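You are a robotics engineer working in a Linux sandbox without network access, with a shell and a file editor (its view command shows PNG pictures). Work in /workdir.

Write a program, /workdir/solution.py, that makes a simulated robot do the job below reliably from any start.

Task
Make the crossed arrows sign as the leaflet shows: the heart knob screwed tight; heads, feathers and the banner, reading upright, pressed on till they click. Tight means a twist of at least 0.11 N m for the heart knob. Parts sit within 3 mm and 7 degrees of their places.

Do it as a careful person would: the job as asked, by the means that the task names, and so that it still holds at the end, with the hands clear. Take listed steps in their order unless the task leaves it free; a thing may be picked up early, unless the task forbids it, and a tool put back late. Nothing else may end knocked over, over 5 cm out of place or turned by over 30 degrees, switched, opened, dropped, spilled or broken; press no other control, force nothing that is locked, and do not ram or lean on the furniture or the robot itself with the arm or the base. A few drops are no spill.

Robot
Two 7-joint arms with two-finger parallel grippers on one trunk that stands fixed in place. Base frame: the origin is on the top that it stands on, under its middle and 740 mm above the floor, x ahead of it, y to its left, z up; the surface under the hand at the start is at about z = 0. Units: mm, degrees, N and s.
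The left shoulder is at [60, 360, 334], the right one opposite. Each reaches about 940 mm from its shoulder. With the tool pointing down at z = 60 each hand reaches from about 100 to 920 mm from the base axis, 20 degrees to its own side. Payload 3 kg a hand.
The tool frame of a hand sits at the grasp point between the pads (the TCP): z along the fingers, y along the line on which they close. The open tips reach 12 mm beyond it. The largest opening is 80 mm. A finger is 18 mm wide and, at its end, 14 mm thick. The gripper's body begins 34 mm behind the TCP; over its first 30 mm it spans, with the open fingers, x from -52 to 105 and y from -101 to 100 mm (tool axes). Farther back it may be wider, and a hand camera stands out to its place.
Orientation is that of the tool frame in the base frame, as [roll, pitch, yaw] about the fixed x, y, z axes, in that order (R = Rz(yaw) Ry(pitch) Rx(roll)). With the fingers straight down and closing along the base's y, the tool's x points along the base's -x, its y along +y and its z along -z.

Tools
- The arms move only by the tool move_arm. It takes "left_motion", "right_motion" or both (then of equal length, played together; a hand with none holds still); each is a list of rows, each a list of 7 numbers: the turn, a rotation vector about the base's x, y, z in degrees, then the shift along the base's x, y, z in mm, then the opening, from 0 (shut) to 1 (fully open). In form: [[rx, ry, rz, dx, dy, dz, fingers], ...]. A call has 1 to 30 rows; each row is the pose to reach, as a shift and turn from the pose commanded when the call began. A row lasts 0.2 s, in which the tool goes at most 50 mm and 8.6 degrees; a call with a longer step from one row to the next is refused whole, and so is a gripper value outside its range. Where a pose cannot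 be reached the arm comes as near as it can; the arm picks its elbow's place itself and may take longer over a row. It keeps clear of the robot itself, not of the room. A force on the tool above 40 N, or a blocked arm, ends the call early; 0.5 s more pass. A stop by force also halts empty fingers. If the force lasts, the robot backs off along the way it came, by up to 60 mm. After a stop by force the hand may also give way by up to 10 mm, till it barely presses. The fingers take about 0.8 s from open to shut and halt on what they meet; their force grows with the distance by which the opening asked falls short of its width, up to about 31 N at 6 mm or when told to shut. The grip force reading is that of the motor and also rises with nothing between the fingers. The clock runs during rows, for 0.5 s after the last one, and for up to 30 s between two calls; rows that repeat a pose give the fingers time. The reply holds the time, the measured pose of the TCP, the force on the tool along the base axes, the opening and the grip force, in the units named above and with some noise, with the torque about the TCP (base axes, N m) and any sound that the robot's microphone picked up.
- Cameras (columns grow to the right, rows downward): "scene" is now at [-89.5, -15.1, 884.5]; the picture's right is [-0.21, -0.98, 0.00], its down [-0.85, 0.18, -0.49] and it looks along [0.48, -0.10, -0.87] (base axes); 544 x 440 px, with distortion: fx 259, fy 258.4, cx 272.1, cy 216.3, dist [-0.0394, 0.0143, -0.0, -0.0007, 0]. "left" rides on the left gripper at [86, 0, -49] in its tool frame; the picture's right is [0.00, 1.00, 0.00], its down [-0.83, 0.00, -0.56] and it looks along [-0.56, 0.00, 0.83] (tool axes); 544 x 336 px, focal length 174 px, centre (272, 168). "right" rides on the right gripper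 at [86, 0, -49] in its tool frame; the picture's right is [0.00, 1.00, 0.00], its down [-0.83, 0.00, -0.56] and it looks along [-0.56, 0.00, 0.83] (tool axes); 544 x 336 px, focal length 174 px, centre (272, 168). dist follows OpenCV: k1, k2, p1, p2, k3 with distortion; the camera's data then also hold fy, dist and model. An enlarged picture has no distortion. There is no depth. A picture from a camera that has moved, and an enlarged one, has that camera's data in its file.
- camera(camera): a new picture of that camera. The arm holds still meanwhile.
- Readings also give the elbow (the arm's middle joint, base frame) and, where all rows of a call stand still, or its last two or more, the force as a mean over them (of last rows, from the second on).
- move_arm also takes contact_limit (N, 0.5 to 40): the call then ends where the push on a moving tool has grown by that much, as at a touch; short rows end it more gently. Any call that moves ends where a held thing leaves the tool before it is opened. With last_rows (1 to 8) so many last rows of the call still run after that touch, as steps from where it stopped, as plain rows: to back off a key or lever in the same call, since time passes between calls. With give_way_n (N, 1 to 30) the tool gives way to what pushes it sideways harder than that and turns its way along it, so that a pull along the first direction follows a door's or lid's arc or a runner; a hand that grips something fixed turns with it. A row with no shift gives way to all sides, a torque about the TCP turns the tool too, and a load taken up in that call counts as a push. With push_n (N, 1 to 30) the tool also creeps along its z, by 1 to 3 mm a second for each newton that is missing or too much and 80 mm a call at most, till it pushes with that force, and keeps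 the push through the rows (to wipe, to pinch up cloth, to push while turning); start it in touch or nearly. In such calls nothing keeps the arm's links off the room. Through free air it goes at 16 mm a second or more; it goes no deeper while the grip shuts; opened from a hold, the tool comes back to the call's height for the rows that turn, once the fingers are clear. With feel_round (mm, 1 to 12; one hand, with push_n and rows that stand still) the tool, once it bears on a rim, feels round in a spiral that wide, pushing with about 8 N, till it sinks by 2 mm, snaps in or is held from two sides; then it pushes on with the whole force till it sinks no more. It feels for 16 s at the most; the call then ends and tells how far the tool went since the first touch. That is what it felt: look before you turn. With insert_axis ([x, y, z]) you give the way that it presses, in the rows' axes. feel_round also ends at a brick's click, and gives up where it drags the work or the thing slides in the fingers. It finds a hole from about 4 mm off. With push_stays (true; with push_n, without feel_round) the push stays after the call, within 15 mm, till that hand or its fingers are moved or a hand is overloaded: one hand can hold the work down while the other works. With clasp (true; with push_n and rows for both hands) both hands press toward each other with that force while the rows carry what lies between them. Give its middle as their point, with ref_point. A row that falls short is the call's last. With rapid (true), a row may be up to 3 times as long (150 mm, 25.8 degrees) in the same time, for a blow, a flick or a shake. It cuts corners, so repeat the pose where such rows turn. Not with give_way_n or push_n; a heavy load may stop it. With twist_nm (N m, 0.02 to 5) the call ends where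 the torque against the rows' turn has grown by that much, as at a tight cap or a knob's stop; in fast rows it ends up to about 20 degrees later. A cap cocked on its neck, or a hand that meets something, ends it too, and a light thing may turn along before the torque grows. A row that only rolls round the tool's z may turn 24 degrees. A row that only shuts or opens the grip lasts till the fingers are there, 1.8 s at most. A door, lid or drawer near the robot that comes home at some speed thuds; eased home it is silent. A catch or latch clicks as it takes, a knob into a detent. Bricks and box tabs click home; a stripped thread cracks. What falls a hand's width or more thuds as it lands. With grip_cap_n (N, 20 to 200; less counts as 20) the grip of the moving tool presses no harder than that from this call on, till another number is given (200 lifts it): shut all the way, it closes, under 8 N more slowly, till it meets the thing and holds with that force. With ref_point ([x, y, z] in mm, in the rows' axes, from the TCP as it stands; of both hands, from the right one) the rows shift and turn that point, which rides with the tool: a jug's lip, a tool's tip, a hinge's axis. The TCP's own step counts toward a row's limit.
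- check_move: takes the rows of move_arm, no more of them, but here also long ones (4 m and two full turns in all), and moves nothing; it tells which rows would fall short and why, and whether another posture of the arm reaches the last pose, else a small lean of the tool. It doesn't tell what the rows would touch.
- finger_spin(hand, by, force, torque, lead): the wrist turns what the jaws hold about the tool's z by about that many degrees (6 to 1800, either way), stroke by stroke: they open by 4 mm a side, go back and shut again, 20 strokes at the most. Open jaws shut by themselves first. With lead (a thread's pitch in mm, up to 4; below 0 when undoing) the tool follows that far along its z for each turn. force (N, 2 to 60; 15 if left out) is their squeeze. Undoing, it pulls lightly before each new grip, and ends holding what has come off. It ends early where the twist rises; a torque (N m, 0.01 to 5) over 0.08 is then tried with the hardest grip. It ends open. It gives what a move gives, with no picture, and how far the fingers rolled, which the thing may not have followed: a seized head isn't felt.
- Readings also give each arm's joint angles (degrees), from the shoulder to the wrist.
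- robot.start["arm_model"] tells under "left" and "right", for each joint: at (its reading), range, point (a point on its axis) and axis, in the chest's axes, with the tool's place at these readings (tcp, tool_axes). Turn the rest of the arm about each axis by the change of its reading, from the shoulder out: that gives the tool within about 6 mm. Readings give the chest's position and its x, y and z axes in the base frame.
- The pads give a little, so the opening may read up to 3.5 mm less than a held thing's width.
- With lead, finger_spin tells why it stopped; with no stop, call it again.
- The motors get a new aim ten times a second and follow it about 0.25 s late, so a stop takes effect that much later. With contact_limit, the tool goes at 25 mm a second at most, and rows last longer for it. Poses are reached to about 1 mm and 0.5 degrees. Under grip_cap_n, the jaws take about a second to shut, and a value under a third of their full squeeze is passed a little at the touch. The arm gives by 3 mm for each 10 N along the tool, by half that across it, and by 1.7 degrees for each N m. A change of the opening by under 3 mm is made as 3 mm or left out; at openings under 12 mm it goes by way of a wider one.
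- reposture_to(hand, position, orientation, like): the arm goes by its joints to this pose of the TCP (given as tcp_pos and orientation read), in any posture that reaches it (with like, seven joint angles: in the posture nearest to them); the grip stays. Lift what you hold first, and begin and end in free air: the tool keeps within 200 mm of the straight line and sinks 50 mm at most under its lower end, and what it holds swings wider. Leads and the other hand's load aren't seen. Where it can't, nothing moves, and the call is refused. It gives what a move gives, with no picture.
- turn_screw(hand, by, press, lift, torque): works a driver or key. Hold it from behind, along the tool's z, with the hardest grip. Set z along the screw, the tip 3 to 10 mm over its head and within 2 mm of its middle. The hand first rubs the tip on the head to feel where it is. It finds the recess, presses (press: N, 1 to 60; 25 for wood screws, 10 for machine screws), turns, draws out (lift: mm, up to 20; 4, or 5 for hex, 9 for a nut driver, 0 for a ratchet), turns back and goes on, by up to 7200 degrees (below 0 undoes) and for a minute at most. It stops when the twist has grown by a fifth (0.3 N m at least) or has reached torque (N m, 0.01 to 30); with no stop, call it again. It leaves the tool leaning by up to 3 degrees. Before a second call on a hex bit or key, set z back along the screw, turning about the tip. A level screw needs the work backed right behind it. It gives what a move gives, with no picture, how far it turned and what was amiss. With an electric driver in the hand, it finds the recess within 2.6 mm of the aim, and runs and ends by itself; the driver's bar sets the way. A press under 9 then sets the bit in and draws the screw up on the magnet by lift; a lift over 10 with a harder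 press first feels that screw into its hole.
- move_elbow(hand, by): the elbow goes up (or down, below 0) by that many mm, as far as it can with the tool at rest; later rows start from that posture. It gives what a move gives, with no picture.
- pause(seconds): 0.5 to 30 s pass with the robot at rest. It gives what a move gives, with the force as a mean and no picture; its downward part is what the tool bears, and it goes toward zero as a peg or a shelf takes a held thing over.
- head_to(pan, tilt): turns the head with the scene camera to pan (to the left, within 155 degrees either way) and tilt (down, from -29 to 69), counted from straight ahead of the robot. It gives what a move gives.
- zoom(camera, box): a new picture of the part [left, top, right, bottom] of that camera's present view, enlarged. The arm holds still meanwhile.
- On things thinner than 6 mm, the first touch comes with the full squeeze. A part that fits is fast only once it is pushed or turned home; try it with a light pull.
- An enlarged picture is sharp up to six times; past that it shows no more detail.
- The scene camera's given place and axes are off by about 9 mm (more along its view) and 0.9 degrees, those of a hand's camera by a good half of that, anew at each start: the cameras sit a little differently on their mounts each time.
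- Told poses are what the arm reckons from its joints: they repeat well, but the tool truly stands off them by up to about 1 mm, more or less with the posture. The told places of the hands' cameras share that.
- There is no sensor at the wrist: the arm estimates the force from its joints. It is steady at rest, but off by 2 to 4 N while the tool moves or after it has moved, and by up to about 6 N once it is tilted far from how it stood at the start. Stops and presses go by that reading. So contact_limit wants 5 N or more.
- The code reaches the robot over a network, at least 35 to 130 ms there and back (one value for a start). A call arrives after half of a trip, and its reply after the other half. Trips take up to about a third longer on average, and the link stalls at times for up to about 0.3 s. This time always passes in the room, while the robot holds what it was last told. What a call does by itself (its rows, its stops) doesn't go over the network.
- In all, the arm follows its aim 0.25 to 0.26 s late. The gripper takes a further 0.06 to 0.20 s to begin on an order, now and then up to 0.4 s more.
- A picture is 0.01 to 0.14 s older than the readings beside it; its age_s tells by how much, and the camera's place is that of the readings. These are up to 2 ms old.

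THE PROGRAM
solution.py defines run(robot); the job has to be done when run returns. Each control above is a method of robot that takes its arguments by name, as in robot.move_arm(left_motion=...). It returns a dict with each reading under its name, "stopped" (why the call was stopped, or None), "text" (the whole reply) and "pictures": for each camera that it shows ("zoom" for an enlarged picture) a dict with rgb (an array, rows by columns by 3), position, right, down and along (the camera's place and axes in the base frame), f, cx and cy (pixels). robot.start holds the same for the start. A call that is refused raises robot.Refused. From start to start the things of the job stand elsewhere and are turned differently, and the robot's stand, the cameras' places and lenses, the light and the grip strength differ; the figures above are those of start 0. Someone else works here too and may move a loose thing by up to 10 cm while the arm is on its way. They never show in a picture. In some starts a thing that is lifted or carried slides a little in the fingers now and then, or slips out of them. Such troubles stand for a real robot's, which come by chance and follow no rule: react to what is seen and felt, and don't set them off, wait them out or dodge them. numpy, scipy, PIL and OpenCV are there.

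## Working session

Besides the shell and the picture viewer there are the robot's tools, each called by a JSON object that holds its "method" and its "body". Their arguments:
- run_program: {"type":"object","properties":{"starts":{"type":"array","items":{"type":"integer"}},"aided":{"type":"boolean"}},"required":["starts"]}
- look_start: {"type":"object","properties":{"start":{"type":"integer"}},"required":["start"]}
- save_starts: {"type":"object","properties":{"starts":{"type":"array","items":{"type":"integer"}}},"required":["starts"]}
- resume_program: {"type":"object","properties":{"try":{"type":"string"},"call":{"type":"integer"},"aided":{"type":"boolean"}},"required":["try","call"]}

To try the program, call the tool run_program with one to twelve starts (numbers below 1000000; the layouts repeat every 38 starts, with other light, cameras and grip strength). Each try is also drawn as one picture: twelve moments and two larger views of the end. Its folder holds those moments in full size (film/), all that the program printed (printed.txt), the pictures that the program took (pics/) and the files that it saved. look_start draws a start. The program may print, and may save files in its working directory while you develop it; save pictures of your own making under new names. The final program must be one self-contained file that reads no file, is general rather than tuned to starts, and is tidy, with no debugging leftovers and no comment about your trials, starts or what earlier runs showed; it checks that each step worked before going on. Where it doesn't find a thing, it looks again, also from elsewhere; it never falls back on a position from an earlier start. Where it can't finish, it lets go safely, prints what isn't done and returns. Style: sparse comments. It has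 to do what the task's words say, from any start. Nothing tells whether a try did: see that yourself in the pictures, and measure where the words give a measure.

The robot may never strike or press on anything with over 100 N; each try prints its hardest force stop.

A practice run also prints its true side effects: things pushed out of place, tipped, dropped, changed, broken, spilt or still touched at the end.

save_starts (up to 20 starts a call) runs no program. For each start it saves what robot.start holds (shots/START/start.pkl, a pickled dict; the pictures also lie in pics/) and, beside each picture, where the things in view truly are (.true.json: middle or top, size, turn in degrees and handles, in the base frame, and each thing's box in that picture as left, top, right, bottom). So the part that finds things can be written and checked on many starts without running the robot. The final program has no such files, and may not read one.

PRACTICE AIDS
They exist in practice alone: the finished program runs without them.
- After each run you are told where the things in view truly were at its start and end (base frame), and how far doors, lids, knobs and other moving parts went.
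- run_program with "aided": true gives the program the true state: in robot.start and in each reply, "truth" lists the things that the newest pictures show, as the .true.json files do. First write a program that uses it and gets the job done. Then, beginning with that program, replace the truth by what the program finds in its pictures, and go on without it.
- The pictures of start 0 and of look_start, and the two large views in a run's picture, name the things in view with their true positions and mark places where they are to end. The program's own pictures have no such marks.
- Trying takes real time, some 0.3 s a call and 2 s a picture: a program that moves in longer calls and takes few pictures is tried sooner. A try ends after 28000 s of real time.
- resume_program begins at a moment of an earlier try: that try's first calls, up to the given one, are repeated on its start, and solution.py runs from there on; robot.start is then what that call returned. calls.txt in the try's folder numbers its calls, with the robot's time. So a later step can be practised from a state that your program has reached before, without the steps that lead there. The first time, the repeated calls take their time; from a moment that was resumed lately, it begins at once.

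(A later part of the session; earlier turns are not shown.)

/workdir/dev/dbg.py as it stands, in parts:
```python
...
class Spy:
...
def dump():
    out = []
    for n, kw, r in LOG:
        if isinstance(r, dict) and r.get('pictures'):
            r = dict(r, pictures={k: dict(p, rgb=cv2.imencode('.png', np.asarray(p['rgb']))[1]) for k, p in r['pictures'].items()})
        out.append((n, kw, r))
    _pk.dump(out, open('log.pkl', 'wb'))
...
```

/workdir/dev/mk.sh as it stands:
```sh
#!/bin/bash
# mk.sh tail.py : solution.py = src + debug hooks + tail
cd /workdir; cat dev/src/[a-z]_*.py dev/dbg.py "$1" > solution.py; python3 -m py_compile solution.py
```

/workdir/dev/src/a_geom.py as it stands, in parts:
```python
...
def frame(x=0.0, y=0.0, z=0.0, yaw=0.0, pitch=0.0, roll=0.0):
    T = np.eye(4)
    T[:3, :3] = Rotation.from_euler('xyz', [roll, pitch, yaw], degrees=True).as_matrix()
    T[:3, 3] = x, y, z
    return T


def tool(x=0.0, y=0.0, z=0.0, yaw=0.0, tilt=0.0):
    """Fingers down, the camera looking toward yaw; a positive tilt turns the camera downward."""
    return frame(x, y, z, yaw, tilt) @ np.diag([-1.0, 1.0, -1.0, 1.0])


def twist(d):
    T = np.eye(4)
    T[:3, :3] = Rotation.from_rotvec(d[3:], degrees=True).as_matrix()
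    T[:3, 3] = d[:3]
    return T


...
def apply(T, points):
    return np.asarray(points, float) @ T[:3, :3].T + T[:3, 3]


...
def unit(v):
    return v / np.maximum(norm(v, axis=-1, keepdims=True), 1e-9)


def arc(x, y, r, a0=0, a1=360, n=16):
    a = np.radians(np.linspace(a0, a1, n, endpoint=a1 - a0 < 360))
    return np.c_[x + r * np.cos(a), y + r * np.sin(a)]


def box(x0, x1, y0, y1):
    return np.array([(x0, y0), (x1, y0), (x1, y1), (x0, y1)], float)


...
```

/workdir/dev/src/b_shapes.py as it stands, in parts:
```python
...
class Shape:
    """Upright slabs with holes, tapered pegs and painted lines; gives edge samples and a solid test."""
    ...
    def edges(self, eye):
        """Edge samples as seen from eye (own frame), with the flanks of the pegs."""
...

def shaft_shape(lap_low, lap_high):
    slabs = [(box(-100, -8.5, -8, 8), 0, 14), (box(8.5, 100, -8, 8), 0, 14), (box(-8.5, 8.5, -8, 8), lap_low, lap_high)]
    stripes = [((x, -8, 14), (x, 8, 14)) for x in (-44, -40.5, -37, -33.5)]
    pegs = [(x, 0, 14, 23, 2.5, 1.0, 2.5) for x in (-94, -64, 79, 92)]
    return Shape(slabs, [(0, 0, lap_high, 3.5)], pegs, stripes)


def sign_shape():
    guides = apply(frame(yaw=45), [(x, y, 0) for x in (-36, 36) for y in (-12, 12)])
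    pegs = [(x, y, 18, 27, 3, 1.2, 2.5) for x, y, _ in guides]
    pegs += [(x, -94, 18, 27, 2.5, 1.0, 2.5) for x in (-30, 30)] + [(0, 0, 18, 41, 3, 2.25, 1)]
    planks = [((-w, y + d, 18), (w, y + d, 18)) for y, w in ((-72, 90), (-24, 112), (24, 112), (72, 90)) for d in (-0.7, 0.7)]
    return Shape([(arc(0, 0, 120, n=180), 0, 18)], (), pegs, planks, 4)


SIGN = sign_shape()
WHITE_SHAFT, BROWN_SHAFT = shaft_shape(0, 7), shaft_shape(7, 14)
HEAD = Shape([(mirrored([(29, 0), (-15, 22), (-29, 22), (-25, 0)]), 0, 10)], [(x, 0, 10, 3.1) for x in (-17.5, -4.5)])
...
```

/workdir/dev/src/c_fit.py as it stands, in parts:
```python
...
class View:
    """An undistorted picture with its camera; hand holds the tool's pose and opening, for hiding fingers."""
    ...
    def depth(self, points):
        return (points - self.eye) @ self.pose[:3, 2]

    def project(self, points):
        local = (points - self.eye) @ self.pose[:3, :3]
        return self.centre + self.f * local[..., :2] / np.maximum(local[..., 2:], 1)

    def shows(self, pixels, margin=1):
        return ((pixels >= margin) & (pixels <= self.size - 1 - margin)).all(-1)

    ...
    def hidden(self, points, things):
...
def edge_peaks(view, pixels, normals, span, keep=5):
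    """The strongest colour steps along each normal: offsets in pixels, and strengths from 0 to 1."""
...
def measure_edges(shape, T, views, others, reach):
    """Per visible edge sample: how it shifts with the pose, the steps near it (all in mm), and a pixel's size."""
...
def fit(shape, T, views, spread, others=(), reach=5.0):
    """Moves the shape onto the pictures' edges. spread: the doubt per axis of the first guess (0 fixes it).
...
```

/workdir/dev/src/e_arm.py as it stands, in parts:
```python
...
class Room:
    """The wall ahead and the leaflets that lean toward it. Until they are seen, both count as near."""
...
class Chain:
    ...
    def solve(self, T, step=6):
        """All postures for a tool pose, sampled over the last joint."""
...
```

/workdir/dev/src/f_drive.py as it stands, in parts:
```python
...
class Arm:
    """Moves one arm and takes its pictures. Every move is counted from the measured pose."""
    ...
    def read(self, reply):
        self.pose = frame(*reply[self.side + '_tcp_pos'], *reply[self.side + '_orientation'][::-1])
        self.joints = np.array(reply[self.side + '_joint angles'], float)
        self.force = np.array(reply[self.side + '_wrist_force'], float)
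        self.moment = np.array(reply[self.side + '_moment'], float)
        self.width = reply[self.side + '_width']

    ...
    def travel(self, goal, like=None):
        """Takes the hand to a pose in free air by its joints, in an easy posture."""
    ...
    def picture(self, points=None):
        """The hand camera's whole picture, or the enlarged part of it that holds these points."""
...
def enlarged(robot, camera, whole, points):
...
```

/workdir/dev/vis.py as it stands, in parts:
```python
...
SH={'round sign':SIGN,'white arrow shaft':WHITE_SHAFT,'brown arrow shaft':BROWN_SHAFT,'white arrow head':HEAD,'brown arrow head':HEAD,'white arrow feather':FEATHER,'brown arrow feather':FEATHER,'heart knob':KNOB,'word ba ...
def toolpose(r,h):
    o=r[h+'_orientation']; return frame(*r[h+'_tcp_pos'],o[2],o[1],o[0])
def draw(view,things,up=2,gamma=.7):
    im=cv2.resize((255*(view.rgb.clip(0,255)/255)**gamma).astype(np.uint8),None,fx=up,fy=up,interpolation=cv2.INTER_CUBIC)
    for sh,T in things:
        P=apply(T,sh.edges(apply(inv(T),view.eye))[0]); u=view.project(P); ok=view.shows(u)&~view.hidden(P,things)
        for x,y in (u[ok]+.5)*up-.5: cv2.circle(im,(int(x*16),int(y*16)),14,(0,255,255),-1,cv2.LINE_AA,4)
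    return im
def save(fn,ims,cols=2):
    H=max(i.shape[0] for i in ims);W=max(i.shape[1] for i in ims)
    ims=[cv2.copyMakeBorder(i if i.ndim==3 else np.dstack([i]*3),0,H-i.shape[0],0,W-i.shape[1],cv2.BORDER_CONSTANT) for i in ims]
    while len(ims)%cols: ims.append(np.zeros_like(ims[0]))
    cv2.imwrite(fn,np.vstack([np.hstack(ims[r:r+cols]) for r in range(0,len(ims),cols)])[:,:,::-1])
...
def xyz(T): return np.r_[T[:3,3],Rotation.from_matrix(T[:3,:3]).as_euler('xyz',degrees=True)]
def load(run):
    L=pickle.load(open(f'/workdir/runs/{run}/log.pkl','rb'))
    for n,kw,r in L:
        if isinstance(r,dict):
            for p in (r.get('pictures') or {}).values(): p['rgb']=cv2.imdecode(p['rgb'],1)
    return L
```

```bash
cd /workdir; head -95 runs/014_start16/printed.txt | cut -c1-200
```

```text
right [-74.7 -31.1   8.3 147.7   4.6  62.8  -3.6] 3.9
left [-46.  -32.2 -18.2 147.4 -10.6  63.9   9.3] 9.4
cal 0 [-32.3  -8.4  23.5 152.   -0.9  60.2  -9.3] 22
cal 90 [ 29.9 -28.4 -29.8 170.7 -53.8  51.  -45.4] 28
cal -90 [-59.6 -42.8  79.7 170.   69.8  45.5  44.1] 34
cal 180 [  -8.    -5.5   -2.2  164.5   -0.6   20.9 -189.7] 40
white arrow shaft 90 [  10.9   13.    34.6  156.4  145.7  -24.7 -186.8] 47
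white arrow shaft -90 [-39.6  14.   78.4 160.  147.9 -12.1 -16.1] 55
brown arrow shaft 90 [-34.5  30.1  -5.3 114.1   0.2  45.5 -14.3] 63
brown arrow shaft -90 [ -54.2   30.7   13.7  120.4  -11.    20.4 -187.9] 71
az 0 0 [-26.2   2.4  25.4 159.8  -2.7  17.9   1.8]
  r 300 True [0.5 0.2] [-20.4  -8.5  25.1 173.4  13.5  14.7  -8.6] [63.2] None | mine [-66.8 -31.5  86.  167.9  67.6  34.3 -45. ] 2.2
  r 260 True [0.7 0.2] [-57.2 -43.1  84.3 173.8  77.6  43.9 -48. ] [28.] None | mine [ -51.5   14.5   60.9  152.4  147.2  -23.9 -141. ] 2.5
  r 230 False [28.   0.2] [-57.9 -54.3  88.  173.6  83.2  54.6 -49.8] [-10.4] None | mine [ -65.2   13.3   76.4  158.5  143.7  -22.3 -135. ] 2.4
  r 200 False [58.1  0.2] [-57.9 -54.2  87.9 173.6  83.1  54.6 -49.8] [-9.9] None | mine [ 100.1  -11.1  -87.9  163.7  145.6  -19.9 -135. ] 3.8
  r 180 False [77.1  0.3] [-57.8 -57.9  89.  173.7  84.8  58.2 -50.1] [-22.] None | mine None 99.0
  r 160 False [97.2  0.3] [-57.8 -57.9  89.  173.7  84.7  58.2 -50.1] [-22.] None | mine None 99.0
az 0 90 [-35.2   2.8  34.  159.7  -4.8  18.1 -86.5]
  r 300 True [0.6 0.1] [ -22.9   -9.    28.3  173.5   16.9   14.9 -101.2] [55.7] None | mine [ -66.8  -31.5   86.   167.9   67.7   34.3 -135. ] 2.2
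  r 260 True [0.7 0.3] [ -57.1  -42.7   84.2  173.8   77.4   43.4 -137.8] [29.8] None | mine [  51.6   14.5  -60.9  152.4 -147.2  -23.9   51. ] 2.5
  r 230 False [28.6  0.3] [ -57.7  -53.5   87.8  173.6   82.9   53.8 -139.6] [-7.3] None | mine [  65.3   13.3  -76.5  158.6 -143.7  -22.3   45. ] 2.4
  r 200 False [57.4  0.2] [ -57.7  -57.8   89.   173.7   84.8   58.  -140.1] [-21.8] None | mine [-100.1  -11.1   87.9  163.8 -145.6  -19.9   45. ] 3.6
  r 180 False [77.4  0.2] [ -57.7  -57.8   89.   173.7   84.8   58.  -140.1] [-21.8] None | mine None 99.0
  r 160 False [97.4  0.2] [ -57.7  -57.8   89.   173.7   84.8   58.  -140.1] [-21.8] None | mine None 99.0
az 30 -60 [ -8.2   2.8  36.9 159.8  -5.2  17.8  93.4]
  r 300 True [0.6 0.3] [  0.3  -9.4  36.6 173.2  21.1  15.6  76.4] [57.4] None | mine [-36.8 -31.5  86.  167.9  67.6  34.3  45. ] 2.2
  r 260 True [0.6 0.2] [-27.2 -43.4  84.3 173.8  77.8  44.2  41.6] [41.3] None | mine [  81.6   14.5  -60.9  152.4 -147.2  -23.9 -129. ] 2.5
  r 230 False [28.4  0.1] [-27.6 -54.2  87.8 173.7  83.2  54.5  40. ] [23.5] None | mine [  95.3   13.3  -76.4  158.5 -143.7  -22.3 -135. ] 2.4
  r 200 False [56.   0.3] [-27.5 -71.   92.5 173.8  90.1  70.8  39. ] [12.7] None | mine [130.1 -11.1 -87.9 163.7 145.6 -19.9 -45. ] 3.6
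  r 180 False [76.   0.2] [-27.5 -70.9  92.5 173.7  90.1  70.8  39. ] [12.7] None | mine None 99.0
  r 160 False [95.1  0.3] [-27.2 -70.9  92.5 173.9  90.1  70.8  39.2] [14.] None | mine None 99.0
az -40 180 [-126.8  -40.2   99.3  153.5   68.7   43.3   93.1]
  r 300 True [0.5 0.2] [-107.4  -38.4   88.1  167.4   73.1   40.5   92.3] [47.6] None | mine [-107.5  -35.9   87.6  167.5   71.2   38.2   93. ] 2.1
  r 260 True [0.2 0.2] [-97.3 -44.6  84.7 173.8  78.6  45.5  91.6] [41.3] None | mine [  13.1   15.1  -62.9  152.6 -145.5  -24.2  -81. ] 2.5
  r 230 False [27.6  0.3] [-97.7 -56.2  88.6 173.7  84.4  56.6  90. ] [41.3] None | mine [-104.2   12.7   74.9  158.3  145.4  -22.     3. ] 2.4
  r 200 False [55.8  0.2] [-97.5 -70.   92.4 173.9  90.2  69.9  89.3] [40.4] None | mine [ 60.5 -10.5 -88.8 163.5 147.1 -19.7   3. ] 3.6
  r 180 False [75.8  0.2] [-97.5 -70.   92.4 173.8  90.2  69.9  89.3] [40.9] None | mine None 99.0
  r 160 False [95.8  0.4] [-97.7 -70.   92.4 173.7  89.7  70.   89.1] [41.4] None | mine None 99.0
T 227 2.4 [-11.5  12.4  76.7 159.  145.1 -21.7  45.9] [60.] 1.0
T 292 2.3 [-88.8 -42.7  88.4 168.3  76.2  44.3 -44.2] [44.9] 4.0
T 274 2.7 [-70.8 -36.1  83.5 171.8  72.9  37.5 -75.7] [43.] 95.0
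none 154
   REFUSED 139 reposture_to [ 224. -247.  100.] [-45.  10.  91. 163. 148. -20. -33.] it found no way there; nothing moved
   REFUSED 140 reposture_to [ 224. -247.  100.] [-46.  12.  93. 164. 144. -20. -27.] it found no way there; nothing moved
   REFUSED 142 reposture_to [ 224. -247.  100.] [ -66.  -10.   89.  163. -148.  -20. -117.] it found no way there; nothing moved
   REFUSED 144 reposture_to [ 224. -247.  100.] [134. -12. -87. 164. 144. -20. -27.] it found no way there; nothing moved
   REFUSED 145 reposture_to [ 224. -247.  100.] [135. -10. -89. 163. 148. -20. -33.] it found no way there; nothing moved
FAIL 199 3.6794212956933703 the right arm found no way
T 218 2.6 [  64.4  -13.3  -96.1  161.1  141.9  -21.8 -140.7] [42.9] 177.0
none 181
   REFUSED 147 reposture_to [ 252. -366.  100.] [ 93. -11. -82. 165. 145. -19.  51.] it found no way there; nothing moved
   REFUSED 148 reposture_to [ 252. -366.  100.] [ 94.  -9. -84. 164. 150. -19.  45.] it found no way there; nothing moved
   REFUSED 150 reposture_to [ 252. -366.  100.] [  83.   11.  -97.  165. -147.  -19.  -39.] it found no way there; nothing moved
   REFUSED 151 reposture_to [ 252. -366.  100.] [ 93. -17. -79. 168. 131. -23.  69.] it found no way there; nothing moved
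   REFUSED 153 reposture_to [ 252. -366.  100.] [-87.  11.  98. 165. 145. -19.  51.] it found no way there; nothing moved
FAIL 192 4.58641459718351 the right arm found no way
T 294 2.4 [-37.1 -28.7  83.4 169.3  65.9  31.4 -31.6] [49.1] 3.0
   REFUSED 156 reposture_to [ 205. -485.  100.] [-126.   11.   98.  165.  146.  -19.   15.] it found no way there; nothing moved
   REFUSED 157 reposture_to [ 205. -485.  100.] [-126.   13.   99.  166.  141.  -20.   21.] it found no way there; nothing moved
   REFUSED 158 reposture_to [ 205. -485.  100.] [ 54. -11. -82. 165. 146. -19.  15.] it found no way there; nothing moved
   REFUSED 160 reposture_to [ 205. -485.  100.] [-136.  -11.   82.  165. -146.  -19.  -75.] it found no way there; nothing moved
   REFUSED 161 reposture_to [ 205. -485.  100.] [-135.  -13.   81.  166. -141.  -20.  -81.] it found no way there; nothing moved
FAIL 192 4.657597590211788 the right arm found no way
T 227 2.4 [  20.9   13.8  -78.7  159.2 -142.4  -22.5   42.6] [60.6] 2.0
T 267 2.6 [  64.4   15.   -60.2  151.5 -146.6  -24.2    3.7] [65.] 1.0
none 156
none 159
T 239 2.4 [  33.1   13.9  -72.5  156.8 -143.8  -22.8  -15.3] [58.1] 1.0
T 226 2.5 [  69.4   13.2  -79.   159.2 -143.9  -21.9   45.4] [58.6] 1.0
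none 172
T 268 2.6 [  16.4   17.   -63.3  151.4 -143.   -25.6   -8.9] [62.9] 288.0
none 179
T 279 2.7 [  90.1   15.8  -53.2  148.4 -149.2  -25.  -160.2] [77.4] 5.0
   REFUSED 168 reposture_to [ 158. -524.  100.] [  26.   11.  -99.  166. -144.  -20.   21.] it found no way there; nothing moved
   REFUSED 169 reposture_to [ 158. -524.  100.] [  26.   10.  -97.  165. -149.  -19.   27.] it found no way there; nothing moved
   REFUSED 170 reposture_to [ 158. -524.  100.] [  26.   18. -102.  169. -130.  -23.    3.] it found no way there; nothing moved
   REFUSED 171 reposture_to [ 158. -524.  100.] [-154.  -11.   81.  166. -144.  -20.   21.] it found no way there; nothing moved
   REFUSED 172 reposture_to [ 158. -524.  100.] [-154.  -13.   80.  167. -140.  -20.   15.] it found no way there; nothing moved
FAIL 191 4.922314655678503 the right arm found no way
T 258 2.5 [  94.4   15.2  -64.   153.  -145.2  -24.1 -102.5] [56.6] 291.0
none 182
T 295 2.2 [ 71.1  52.5 -89.3 167.3  81.   53.4 -86.3] [47.] 2.0
```

```bash
cd /workdir; cat > dev/t6.py <<'E'
from vis import *
L=load('014_start16'); tr={t['name']:t for t in L[0][2]['truth']}
groups=[]
for i,(n,kw,r) in enumerate(L):
    if isinstance(r,dict) and 'right_tcp_pos' in r: H=toolpose(r,'right')
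    if n=='camera' and kw['camera']=='right': groups.append([View(r['pictures']['right'],hand=(H,80))]); 
    if n=='zoom' and kw['camera']=='right': groups[-1].append(View(r['pictures']['zoom'],hand=(H,80)))
groups=[g for g in groups if len(g)>1]
names=['round sign']*4+['white arrow shaft']*2+['brown arrow shaft']*2
cases=[]
for g,n in zip(groups,names):
    T=frame(*tr[n]['centre'][:2],0,tr[n]['yaw'])
    T,s=fit(SH[n],T,g[:1],[10,10,8,1,1,5],reach=12); T,s=fit(SH[n],T,g[1:],[10,10,8,2,2,5],reach=3); print(n,xyz(T),s); cases.append([g[1:],T])
def resid(sh,T,V):
    sl,wh,st,px=measure_edges(sh,T,V,[],1.5)
    o=st*np.exp(-(wh/.8)**2/2); k=o.argmax(1); i=np.arange(len(k))
    return sl,wh[i,k],st[i,k],px
if __name__=='__main__':
    ims=[]
    def crop(v,T,sh,p,r=9):
        u=v.project(apply(T,p)); k=v.f/v.depth(apply(T,p)); up=380/(2*r*k)
        im=draw(v,[(sh,T)],up); im=cv2.copyMakeBorder(im,400,400,400,400,0); c=((u+.5)*up).astype(int)+400
        return im[c[1]-190:c[1]+190,c[0]-190:c[0]+190]
    g=apply(frame(yaw=45),[(x,y,23) for x in(-36,36) for y in(-12,12)])
    for V,T in cases[:4]: ims+=[crop(V[1],T,SIGN,(30,-94,22)),crop(V[1],T,SIGN,(-30,-94,22)),crop(V[2],T,SIGN,g[1]),crop(V[1],T,SIGN,(0,-116,15),12)]
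    save('dev/v.png',ims,4); ims=[]
    for (V,T),n in zip(cases[4:],names[4:]): ims+=[crop(V[0],T,SH[n],(-94,0,16),11),crop(V[0],T,SH[n],(-64,0,18)),crop(V[0],T,SH[n],(-39,0,12),11),crop(V[2],T,SH[n],(87,0,17),15)]
    save('dev/v2.png',ims,4)
E
python3 dev/t6.py
```

```text
round sign [ 351.24 -421.13    2.44    0.14   -0.07   10.76] 0.5459016393442623
round sign [ 347.97 -419.64    1.93    0.41   -0.29   10.73] 0.5743913435527502
round sign [ 349.72 -424.23    4.03   -0.05    0.13   10.45] 0.6724949562878278
round sign [ 346.73 -423.32    3.32   -0.12    0.43   10.82] 0.6635846372688478
white arrow shaft [ 251.09 -236.42    3.98    1.1    -0.65   -6.33] 0.8800959232613909
white arrow shaft [ 252.58 -240.4     4.07   -0.92   -0.87   -5.26] 0.8711217183770883
brown arrow shaft [ 517.18 -738.49    3.96    1.15   -0.56 -115.98] 0.8620268620268621
brown arrow shaft [ 513.29 -738.46    4.12   -0.09   -0.66 -115.11] 0.8673835125448028
```

View /workdir/dev/v.png

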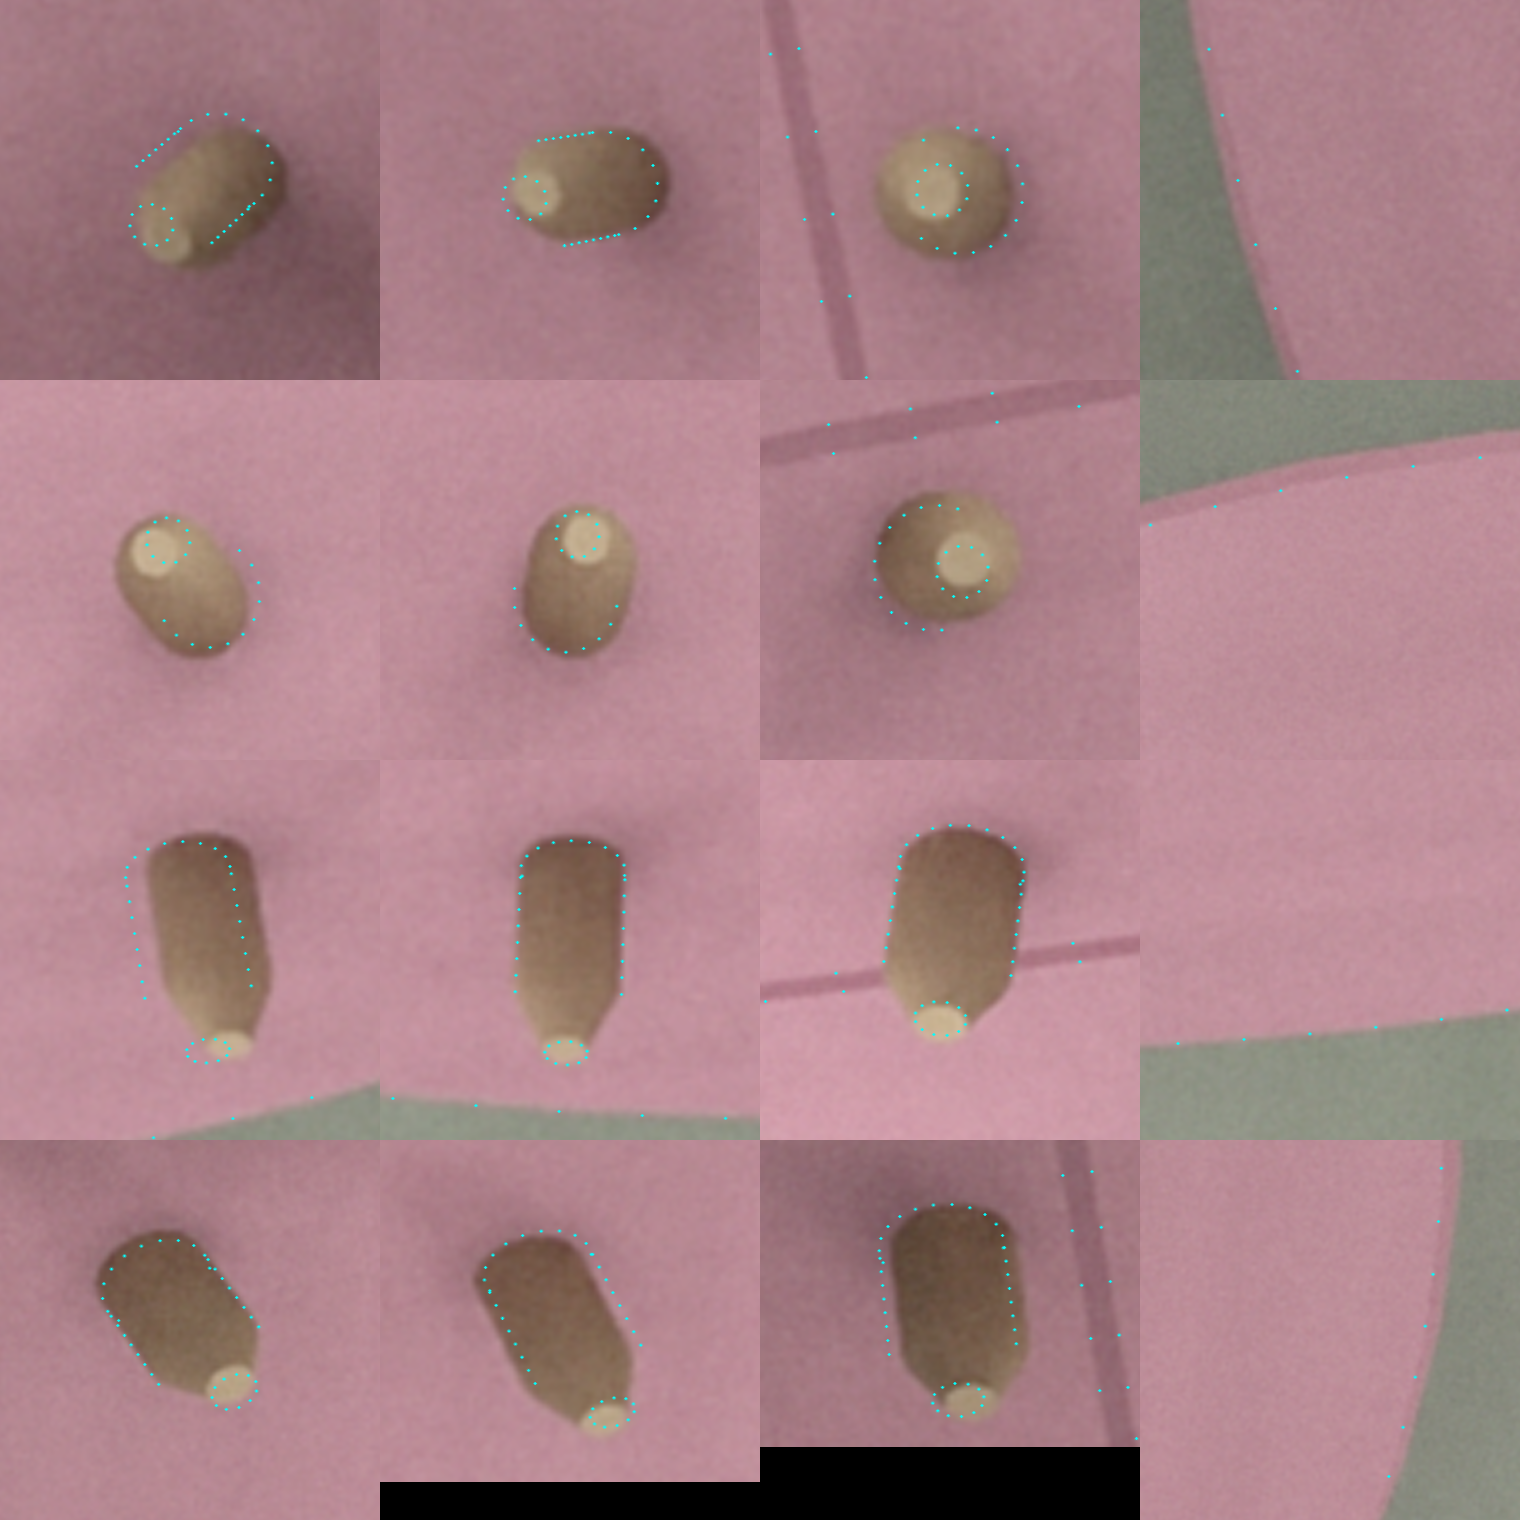

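View /workdir/dev/v2.png

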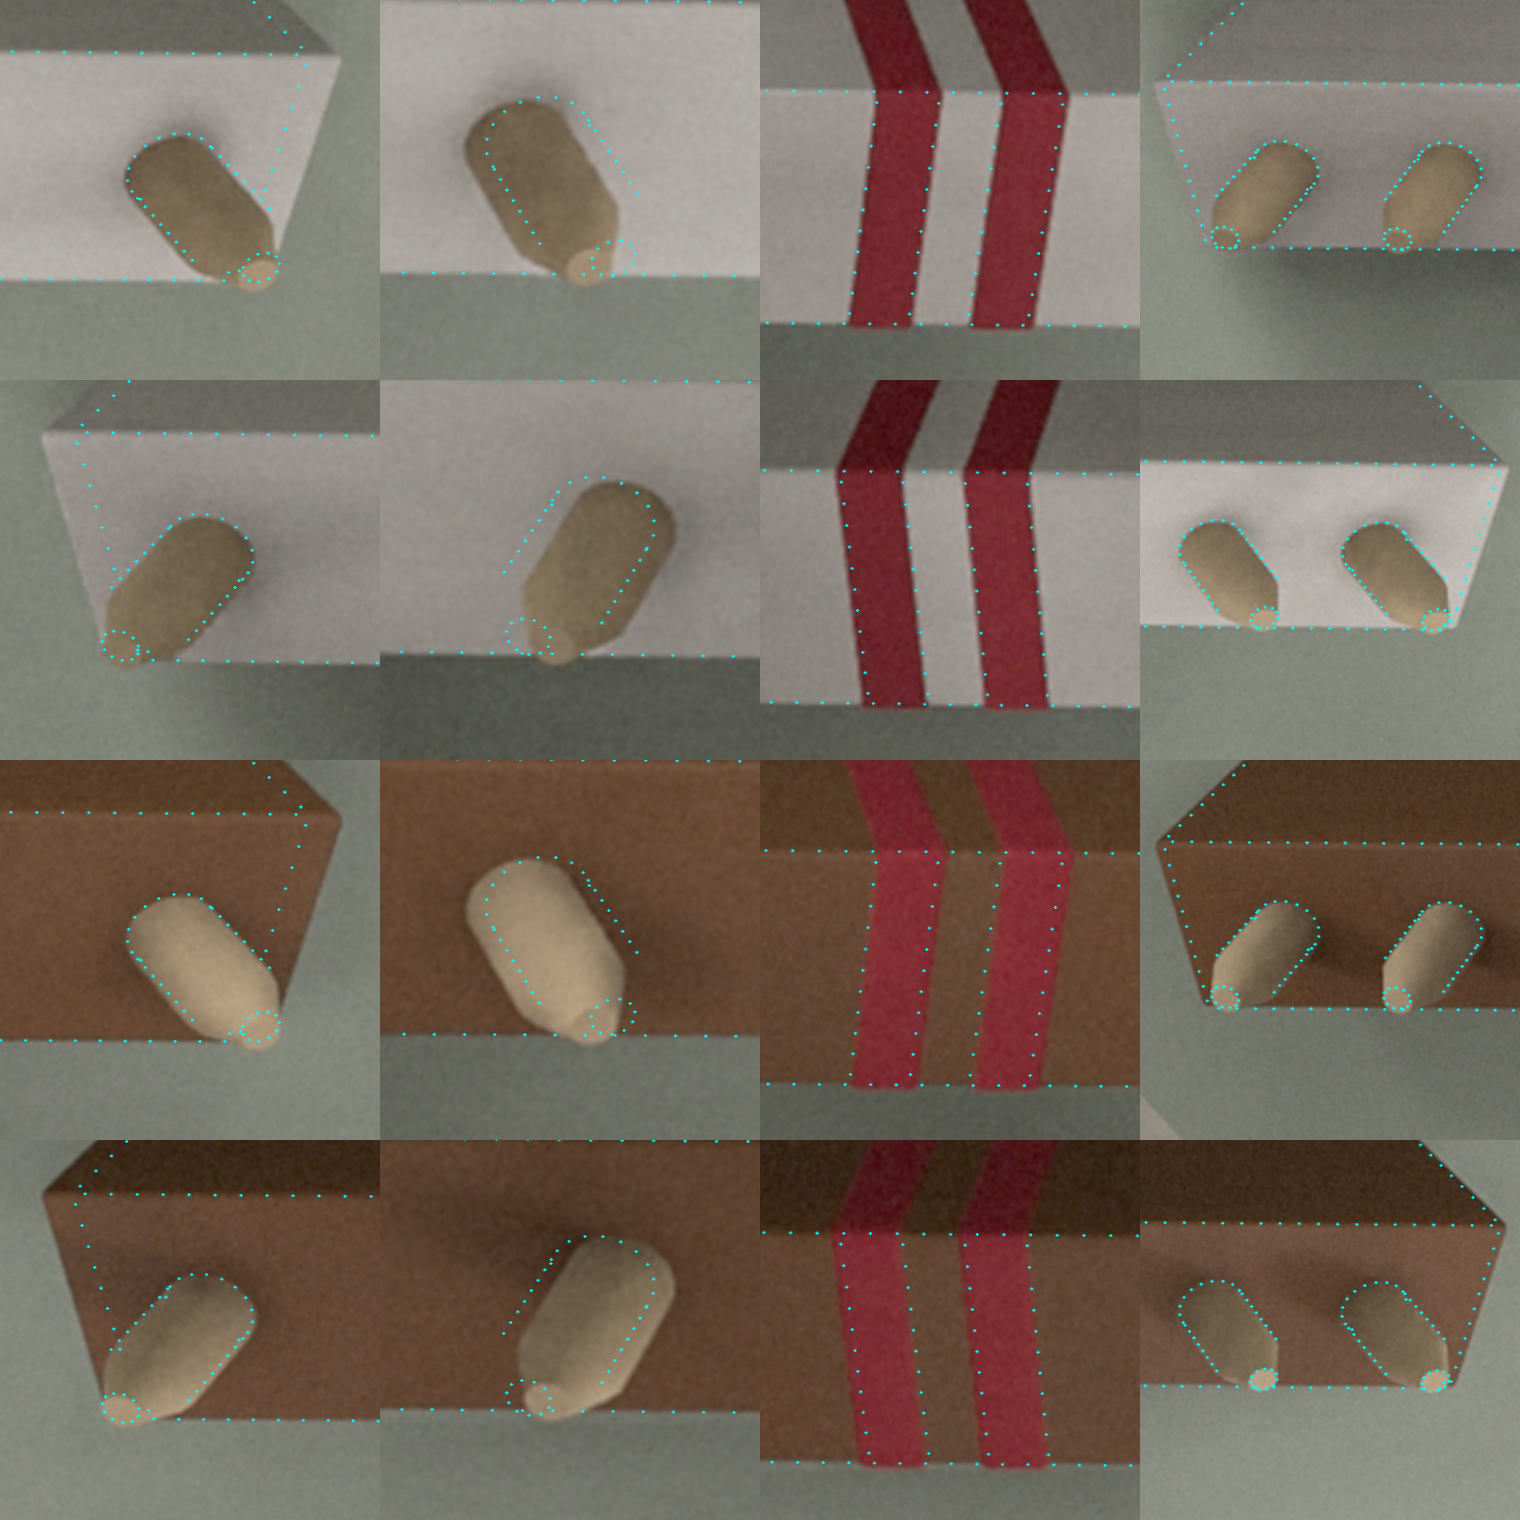

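```bash
cd /workdir; cat > dev/t7.py <<'E'
from t6 import *
def bundle(mk,p,cases,names,dofs=(10,10,10,2,2,5)):
    p=np.array(p,float); n=len(p); Ts=[c[1].copy() for c in cases]
    for it,w in enumerate([1.2,1,.8,.6,.5,.4,.3,.3,.25,.2,.2,.2]):
        A=np.zeros((n+6*len(cases),)*2); b=np.zeros(len(A)); tot=[]
        for ci,(V,_,*key) in enumerate(cases):
            sh=mk(p,*key); pert=[mk(p+1e-3*e,*key) for e in np.eye(n)]; T=Ts[ci]
            for v in V:
                eye=apply(inv(T),v.eye); loc,tan=sh.edges(eye); P=apply(T,loc); u=v.project(P); al=v.project(apply(T,loc+.1*tan))-u; px=v.depth(P)/v.f
                use=v.shows(u,3)&(norm(al,axis=1)*px>.025)&~v.hidden(P,[(sh,T)]); N=unit(al)[:,::-1]*(1,-1)
                J=np.zeros((len(P),len(A)))
                for k,s2 in enumerate(pert):
                    l2=s2.edges(eye)[0]
                    if len(l2)==len(loc): J[:,k]=((v.project(apply(T,l2))-u)*N).sum(1)*px*1e3
                for k,d in enumerate(np.eye(6)/100): J[:,n+6*ci+k]=((v.project(apply(T@twist(d),loc))-u)*N).sum(1)*px*100
                wh,st=edge_peaks(v,u[use],N[use],max(3,2.5*w/np.median(px))); wh=wh*px[use,None]
                o=st*np.exp(-(wh/np.maximum(w,.7*px[use,None]))**2/2); aim=(o*wh).sum(1)/(o.sum(1)+1e-9); wt=o.sum(1)/(o.sum(1)+.15)/(.1**2+px[use]**2)
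                A+=J[use].T*wt@J[use]; b+=J[use].T*wt@aim; tot.append((aim,wt))
        d=np.linalg.solve(A+np.eye(len(A))*.3,b); p+=d[:n]
        Ts=[T@twist(d[n+6*i:n+6*i+6]) for i,T in enumerate(Ts)]
    a,w=map(np.concatenate,zip(*tot)); print(dict(zip(names,p.round(2).tolist())),'rms',np.sqrt((a*a*w).sum()/w.sum()))
    for T in Ts: print('  ',xyz(T))
    return p,Ts
def mkshaft(p,white):
    lo,hi=(0,7) if white else (7,14); l,hw,r,tip=p[8:12]
    slabs=[(box(-100,-l,-hw,hw),0,14),(box(l,100,-hw,hw),0,14),(box(-l,l,-hw,hw),lo,hi)]
    return Shape(slabs,[(0,0,hi,p[12])],[(x,0,14,p[13],r,tip,2.5) for x in p[:4]],[((x,-8,14),(x,8,14)) for x in p[4:8]])
def mksign(p):
    guides=apply(frame(yaw=45),[(x,y,0) for x in(-p[0],p[0]) for y in(-p[1],p[1])])
    pegs=[(x,y,18,27,3,1.2,2.5) for x,y,_ in guides]+[(x,p[4],18,27,2.5,1,2.5) for x in p[2:4]]+[(0,0,18,41,3,2.25,1)]
    planks=[((-w,y+d,18),(w,y+d,18)) for y,w in((-p[5],90),(-p[6],112),(p[6],112),(p[5],90)) for d in(-p[7],p[7])]
    return Shape([(arc(0,0,120,n=180),0,p[8]),(arc(0,0,p[9],n=180),p[8],18)],(),pegs,planks,4)
if __name__=='__main__':
    cs=[[V,T@frame(-.65,0,-2),i<2] for i,(V,T) in enumerate(cases[4:])]
    bundle(mkshaft,[-92,-61.7,78.5,91.5,-42.8,-39.3,-35.9,-32.4,8.4,8,2.5,1,3.5,23],cs,'p1 p2 p3 p4 s1 s2 s3 s4 lap hw r tip hole top'.split())
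    bundle(mksign,[35.7,11.6,-29.5,29.5,-93.3,71.5,23.9,.6,16.5,118.7],[[V,T@frame(z=-1.2)] for V,T in cases[:4]],'ga gb b1 b2 by pl1 pl2 plw zc rtop'.split())
E
time python3 dev/t7.py | tail -10
```

```text
{'p1': -92.04, 'p2': -62.03, 'p3': 78.06, 'p4': 91.06, 's1': -40.25, 's2': -40.25, 's3': -36.92, 's4': -33.23, 'lap': 8.43, 'hw': 7.85, 'r': 2.49, 'tip': 1.05, 'hole': 3.58, 'top': 23.38} rms 0.08816139789788752
   [ 251.14 -237.56    5.61    1.53    0.05   -5.85]
   [ 252.84 -239.26    5.75   -1.34   -0.1    -5.81]
   [ 516.17 -738.01    5.61    1.6     0.1  -115.53]
   [ 514.23 -738.91    5.67   -0.75   -0.   -115.57]
{'ga': 36.43, 'gb': 11.75, 'b1': -30.27, 'b2': 30.44, 'by': -92.94, 'pl1': 71.29, 'pl2': 23.79, 'plw': 0.67, 'zc': 17.83, 'rtop': 119.97} rms 0.1474197429529098
   [ 351.38 -421.22    3.25   -0.22    0.     10.78]
   [ 347.96 -420.04    3.44   -0.16    0.08   10.75]
   [ 349.77 -424.09    4.06   -0.23   -0.05   10.75]
   [ 348.   -423.28    4.42   -0.07    0.05   10.75]
real	0m34.808s
user	0m40.850s
sys	0m0.375s
```

```bash
cd /workdir; cat > dev/t8.py <<'E'
from t7 import *
P=[[351.38,-421.22,5.5,-.22,0,10.78],[347.96,-420.04,5.7,-.16,.08,10.75],[349.77,-424.09,5.7,-.23,-.05,10.75],[348,-423.28,6.1,-.07,.05,10.75]]
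cs=[]
for (V,_),p in zip(cases[:4],P):
    T=frame(*p[:3],p[5],p[4],p[3]); e=V[0].eye; c=apply(T@frame(z=-2.),(0,0,18)); T[:2,3]=(e+(c-e)*.988)[:2]; cs.append([V,T])
p,Ts=bundle(mksign,[36,11.6,-30,30,-92,70.4,23.5,.65,16.5,118.5],cs,'ga gb b1 b2 by pl1 pl2 plw zc rtop'.split())
sh=mksign(p); save('dev/v.png',[draw(V[k],[(sh,T)],1.5) for (V,_),T in list(zip(cs,Ts))[1::2] for k in (0,1)])
P=[[251.14,-237.56,5.61,1.53,0.05,-5.85],[252.84,-239.26,5.75,-1.34,-0.1,-5.81],[516.17,-738.01,5.61,1.6,0.1,-115.53],[514.23,-738.91,5.67,-0.75,-0,-115.57]]
cs=[[V,frame(*p[:3],p[5],p[4],p[3]),i<2] for i,((V,T),p) in enumerate(zip(cases[4:],P))]
bundle(mkshaft,[-92,-62,78,91,-43.7,-40.25,-36.8,-33.25,8.4,7.9,2.5,1,3.5,23.2],cs,'p1 p2 p3 p4 s1 s2 s3 s4 lap hw r tip hole top'.split())
E
time python3 dev/t8.py | tail -10
```

```text
{'ga': 36.22, 'gb': 11.64, 'b1': -30.38, 'b2': 29.94, 'by': -92.6, 'pl1': 71.62, 'pl2': 24.33, 'plw': 0.0, 'zc': 17.63, 'rtop': 119.89} rms 0.17987932747572755
   [ 351.35 -421.22    3.72   -0.16    0.     10.86]
   [ 348.   -420.1     3.89   -0.02    0.07   10.82]
   [ 349.74 -422.04    5.87    0.17   -0.12   10.89]
   [ 349.07 -423.12    5.4     0.27    0.17   10.65]
{'p1': -92.04, 'p2': -62.03, 'p3': 78.06, 'p4': 91.06, 's1': -43.94, 's2': -40.26, 's3': -36.92, 's4': -33.23, 'lap': 8.44, 'hw': 7.85, 'r': 2.49, 'tip': 1.05, 'hole': 3.58, 'top': 23.38} rms 0.08856957680695943
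   [ 251.15 -237.56    5.6     1.53    0.05   -5.84]
   [ 252.85 -239.26    5.75   -1.34   -0.09   -5.82]
   [ 516.17 -738.      5.61    1.6     0.1  -115.53]
   [ 514.24 -738.91    5.68   -0.75   -0.01 -115.57]
real	0m31.833s
user	0m38.043s
sys	0m0.304s
```

View /workdir/dev/v.png

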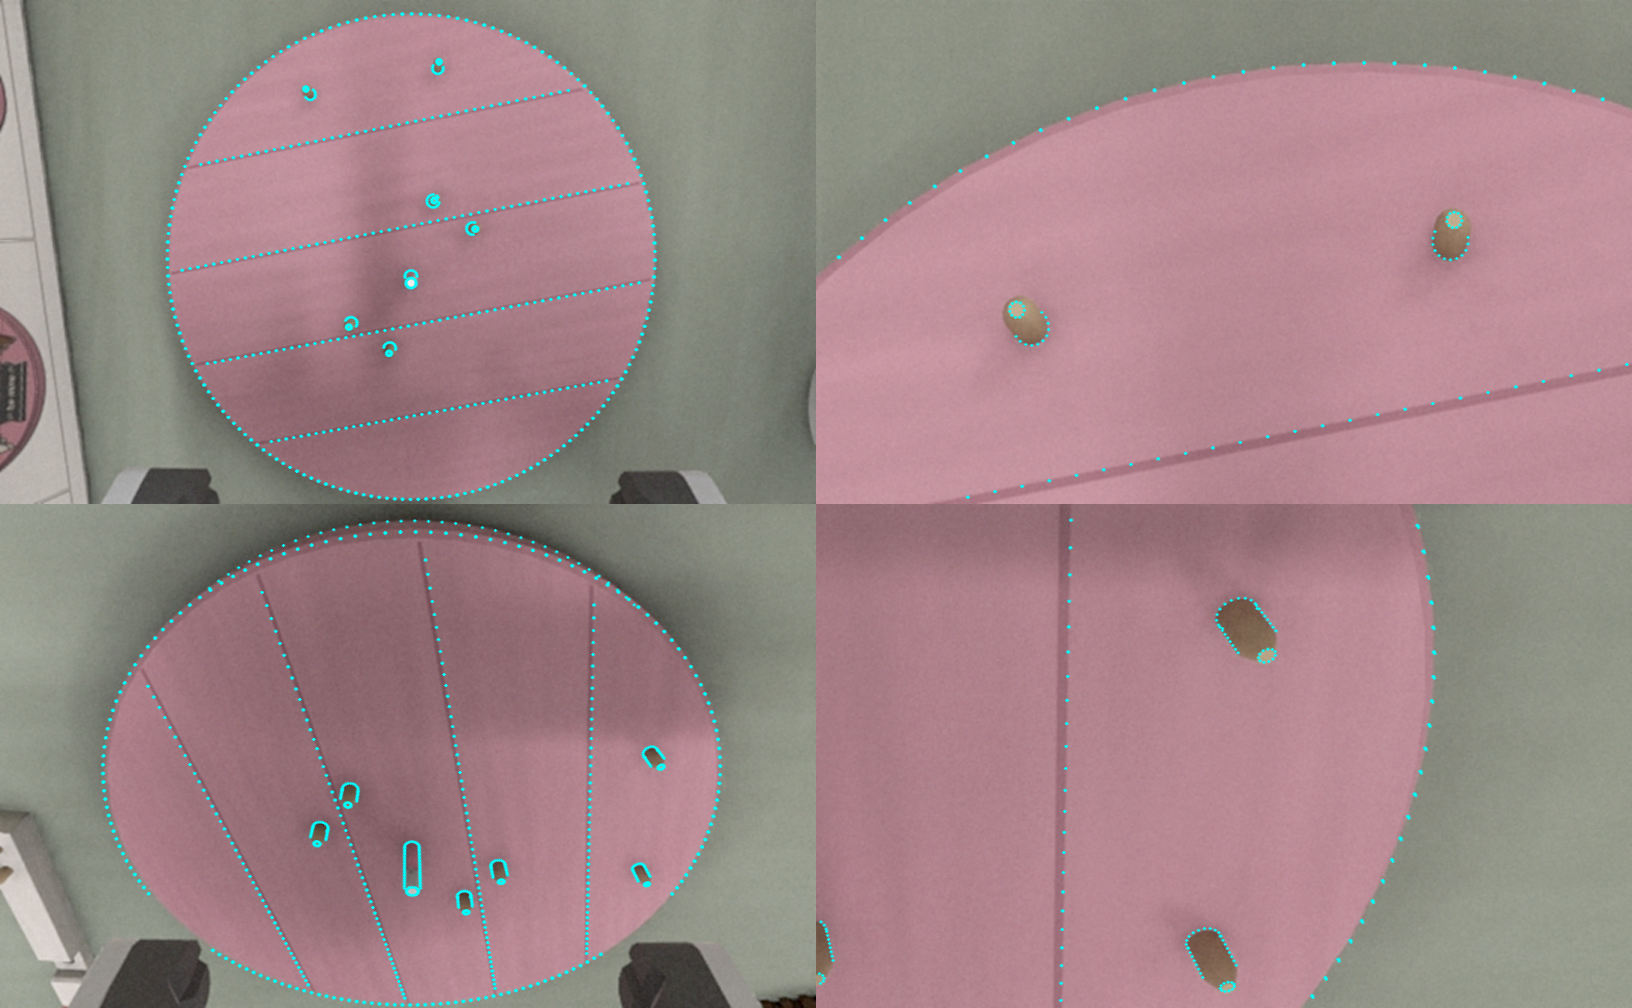

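```bash
cd /workdir; sed -i 's/def bundle(mk,p,cases,names,dofs=(10,10,10,2,2,5)):/def bundle(mk,p,cases,names,ws=[1.2,1,.8,.6,.5,.4,.3,.3,.25,.2,.2,.2]):/; s/enumerate(\[1.2,1,.8,.6,.5,.4,.3,.3,.25,.2,.2,.2\])/enumerate(ws)/' dev/t7.py; cat > dev/t8.py <<'E'
from t7 import *
P=[[351.38,-421.22,3.25,-.22,0,10.78],[347.96,-420.04,3.44,-.16,.08,10.75],[349.77,-424.09,4.06,-.23,-.05,10.75],[348,-423.28,4.42,-.07,.05,10.75]]
for zc,rt in ((16.5,118.5),(16,118),(17,119)):
  cs=[]
  for (V,_),p in zip(cases[:4],P):
    T=frame(*p[:3],p[5],p[4],p[3]); e=V[0].eye; c=apply(T,(0,0,18)); T[:3,3]+=(e-c)*.0112; cs.append([V,T])
  p,Ts=bundle(mksign,[36,11.6,-30,30,-91.9,70.5,23.5,.66,zc,rt],cs,'ga gb b1 b2 by pl1 pl2 plw zc rtop'.split(),ws=[.25]*4+[.2]*4)
  if zc==16.5: sh=mksign(p); save('dev/v.png',[draw(V[k],[(sh,T)],1.5) for (V,_),T in list(zip(cs,Ts))[1::2] for k in (0,1)])
E
time python3 dev/t8.py | tail -15
```

```text
{'ga': 36.0, 'gb': 11.61, 'b1': -29.97, 'b2': 30.06, 'by': -91.96, 'pl1': 70.55, 'pl2': 23.53, 'plw': 0.66, 'zc': 15.61, 'rtop': 118.77} rms 0.13545953564080013
   [ 351.14 -421.23    5.51   -0.21   -0.12   10.78]
   [ 347.96 -420.29    5.68    0.03    0.04   10.77]
   [ 349.77 -422.02    6.13   -0.25   -0.08   10.77]
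   [ 349.55 -423.29    5.99   -0.12    0.18   10.78]
{'ga': 35.99, 'gb': 11.61, 'b1': -29.96, 'b2': 30.07, 'by': -91.95, 'pl1': 70.55, 'pl2': 23.53, 'plw': 0.66, 'zc': 15.59, 'rtop': 118.63} rms 0.13876492808276047
   [ 351.12 -421.23    5.6    -0.22   -0.13   10.78]
   [ 347.95 -420.28    5.74    0.07    0.05   10.77]
   [ 349.76 -422.03    6.12   -0.22   -0.07   10.76]
   [ 349.54 -423.29    6.     -0.14    0.19   10.79]
{'ga': 36.33, 'gb': 11.71, 'b1': -30.22, 'b2': 30.33, 'by': -92.7, 'pl1': 71.14, 'pl2': 23.73, 'plw': 0.67, 'zc': 17.51, 'rtop': 119.87} rms 0.14653888880159163
   [ 351.34 -421.22    3.64   -0.2    -0.02   10.78]
   [ 347.96 -420.08    3.82   -0.1     0.06   10.76]
   [ 349.78 -423.8     4.39   -0.34   -0.05   10.76]
   [ 348.51 -423.24    4.89   -0.04    0.06   10.73]
real	0m54.077s
user	1m5.121s
sys	0m0.336s
```

```bash
cd /workdir/dev/src; python3 - <<'E'
s=open('b_shapes.py').read()
a=s.index('def shaft_shape'); b=s.index('SIGN = sign_shape()')
s=s[:a]+'''def shaft_shape(lap_low, lap_high):
    slabs = [(box(-100, -8.45, -7.9, 7.9), 0, 14), (box(8.45, 100, -7.9, 7.9), 0, 14), (box(-8.45, 8.45, -7.9, 7.9), lap_low, lap_high)]
    stripes = [((x, -8, 14), (x, 8, 14)) for x in (-43.9, -40.25, -36.9, -33.25)]
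    pegs = [(x, 0, 14, 23.2, 2.5, 1, 2.5) for x in (-92, -62, 78, 91)]
    return Shape(slabs, [(0, 0, lap_high, 3.55)], pegs, stripes)


def sign_shape():
    guides = apply(frame(yaw=45), [(x, y, 0) for x in (-36, 36) for y in (-11.6, 11.6)])
    pegs = [(x, y, 18, 27, 3, 1.2, 2.5) for x, y, _ in guides]
    pegs += [(x, -92, 18, 27, 2.5, 1, 2.5) for x in (-30, 30)] + [(0, 0, 18, 41, 3, 2.25, 1)]
    planks = [((-w, y + d, 18), (w, y + d, 18))
              for y, w in ((-70.5, 92), (-23.5, 112), (23.5, 112), (70.5, 92)) for d in (-0.66, 0.66)]
    return Shape([(arc(0, 0, 120, n=180), 0, 15.6), (arc(0, 0, 118.7, n=180), 15.6, 18)], (), pegs, planks, 4)


'''+s[b:]
open('b_shapes.py','w').write(s)
E
cd /workdir
cat > dev/x2.py <<'E'
def park(a):
    s=np.sign(a.base[1]); a.travel(tool(215,s*705,340,s*66))
def run(robot):
    robot=Spy(robot); room=Room()
    L,R=Arm(robot,'left',room),Arm(robot,'right',room); L.other,R.other=R,L
    try:
        for a in (R,L): park(a)
        whole=View(robot.camera(camera='scene')['pictures']['scene'])
        t=robot.truth['round sign']; S=frame(*t['centre'][:2],0,t['yaw'])
        pan=np.degrees(np.arctan2(S[1,3],S[0,3]+200))
        robot.head_to(pan=float(pan)*.6,tilt=62.)
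        whole=View(robot.camera(camera='scene')['pictures']['scene'])
        for x0,x1 in ((-10,370),(330,760)):
            for y in (-380,0,380):
                enlarged(robot,'scene',whole,np.c_[box(x0,x1,S[1,3]+y-200,S[1,3]+y+200),np.zeros(4)])
        R.travel(tool(230,-640,260,24)); R.picture()
        R.travel(tool(230,-640,260,114)); R.picture()
    except Exception: _tb.print_exc()
    dump()
E
dev/mk.sh dev/x2.py
```

```text
(no output)
```

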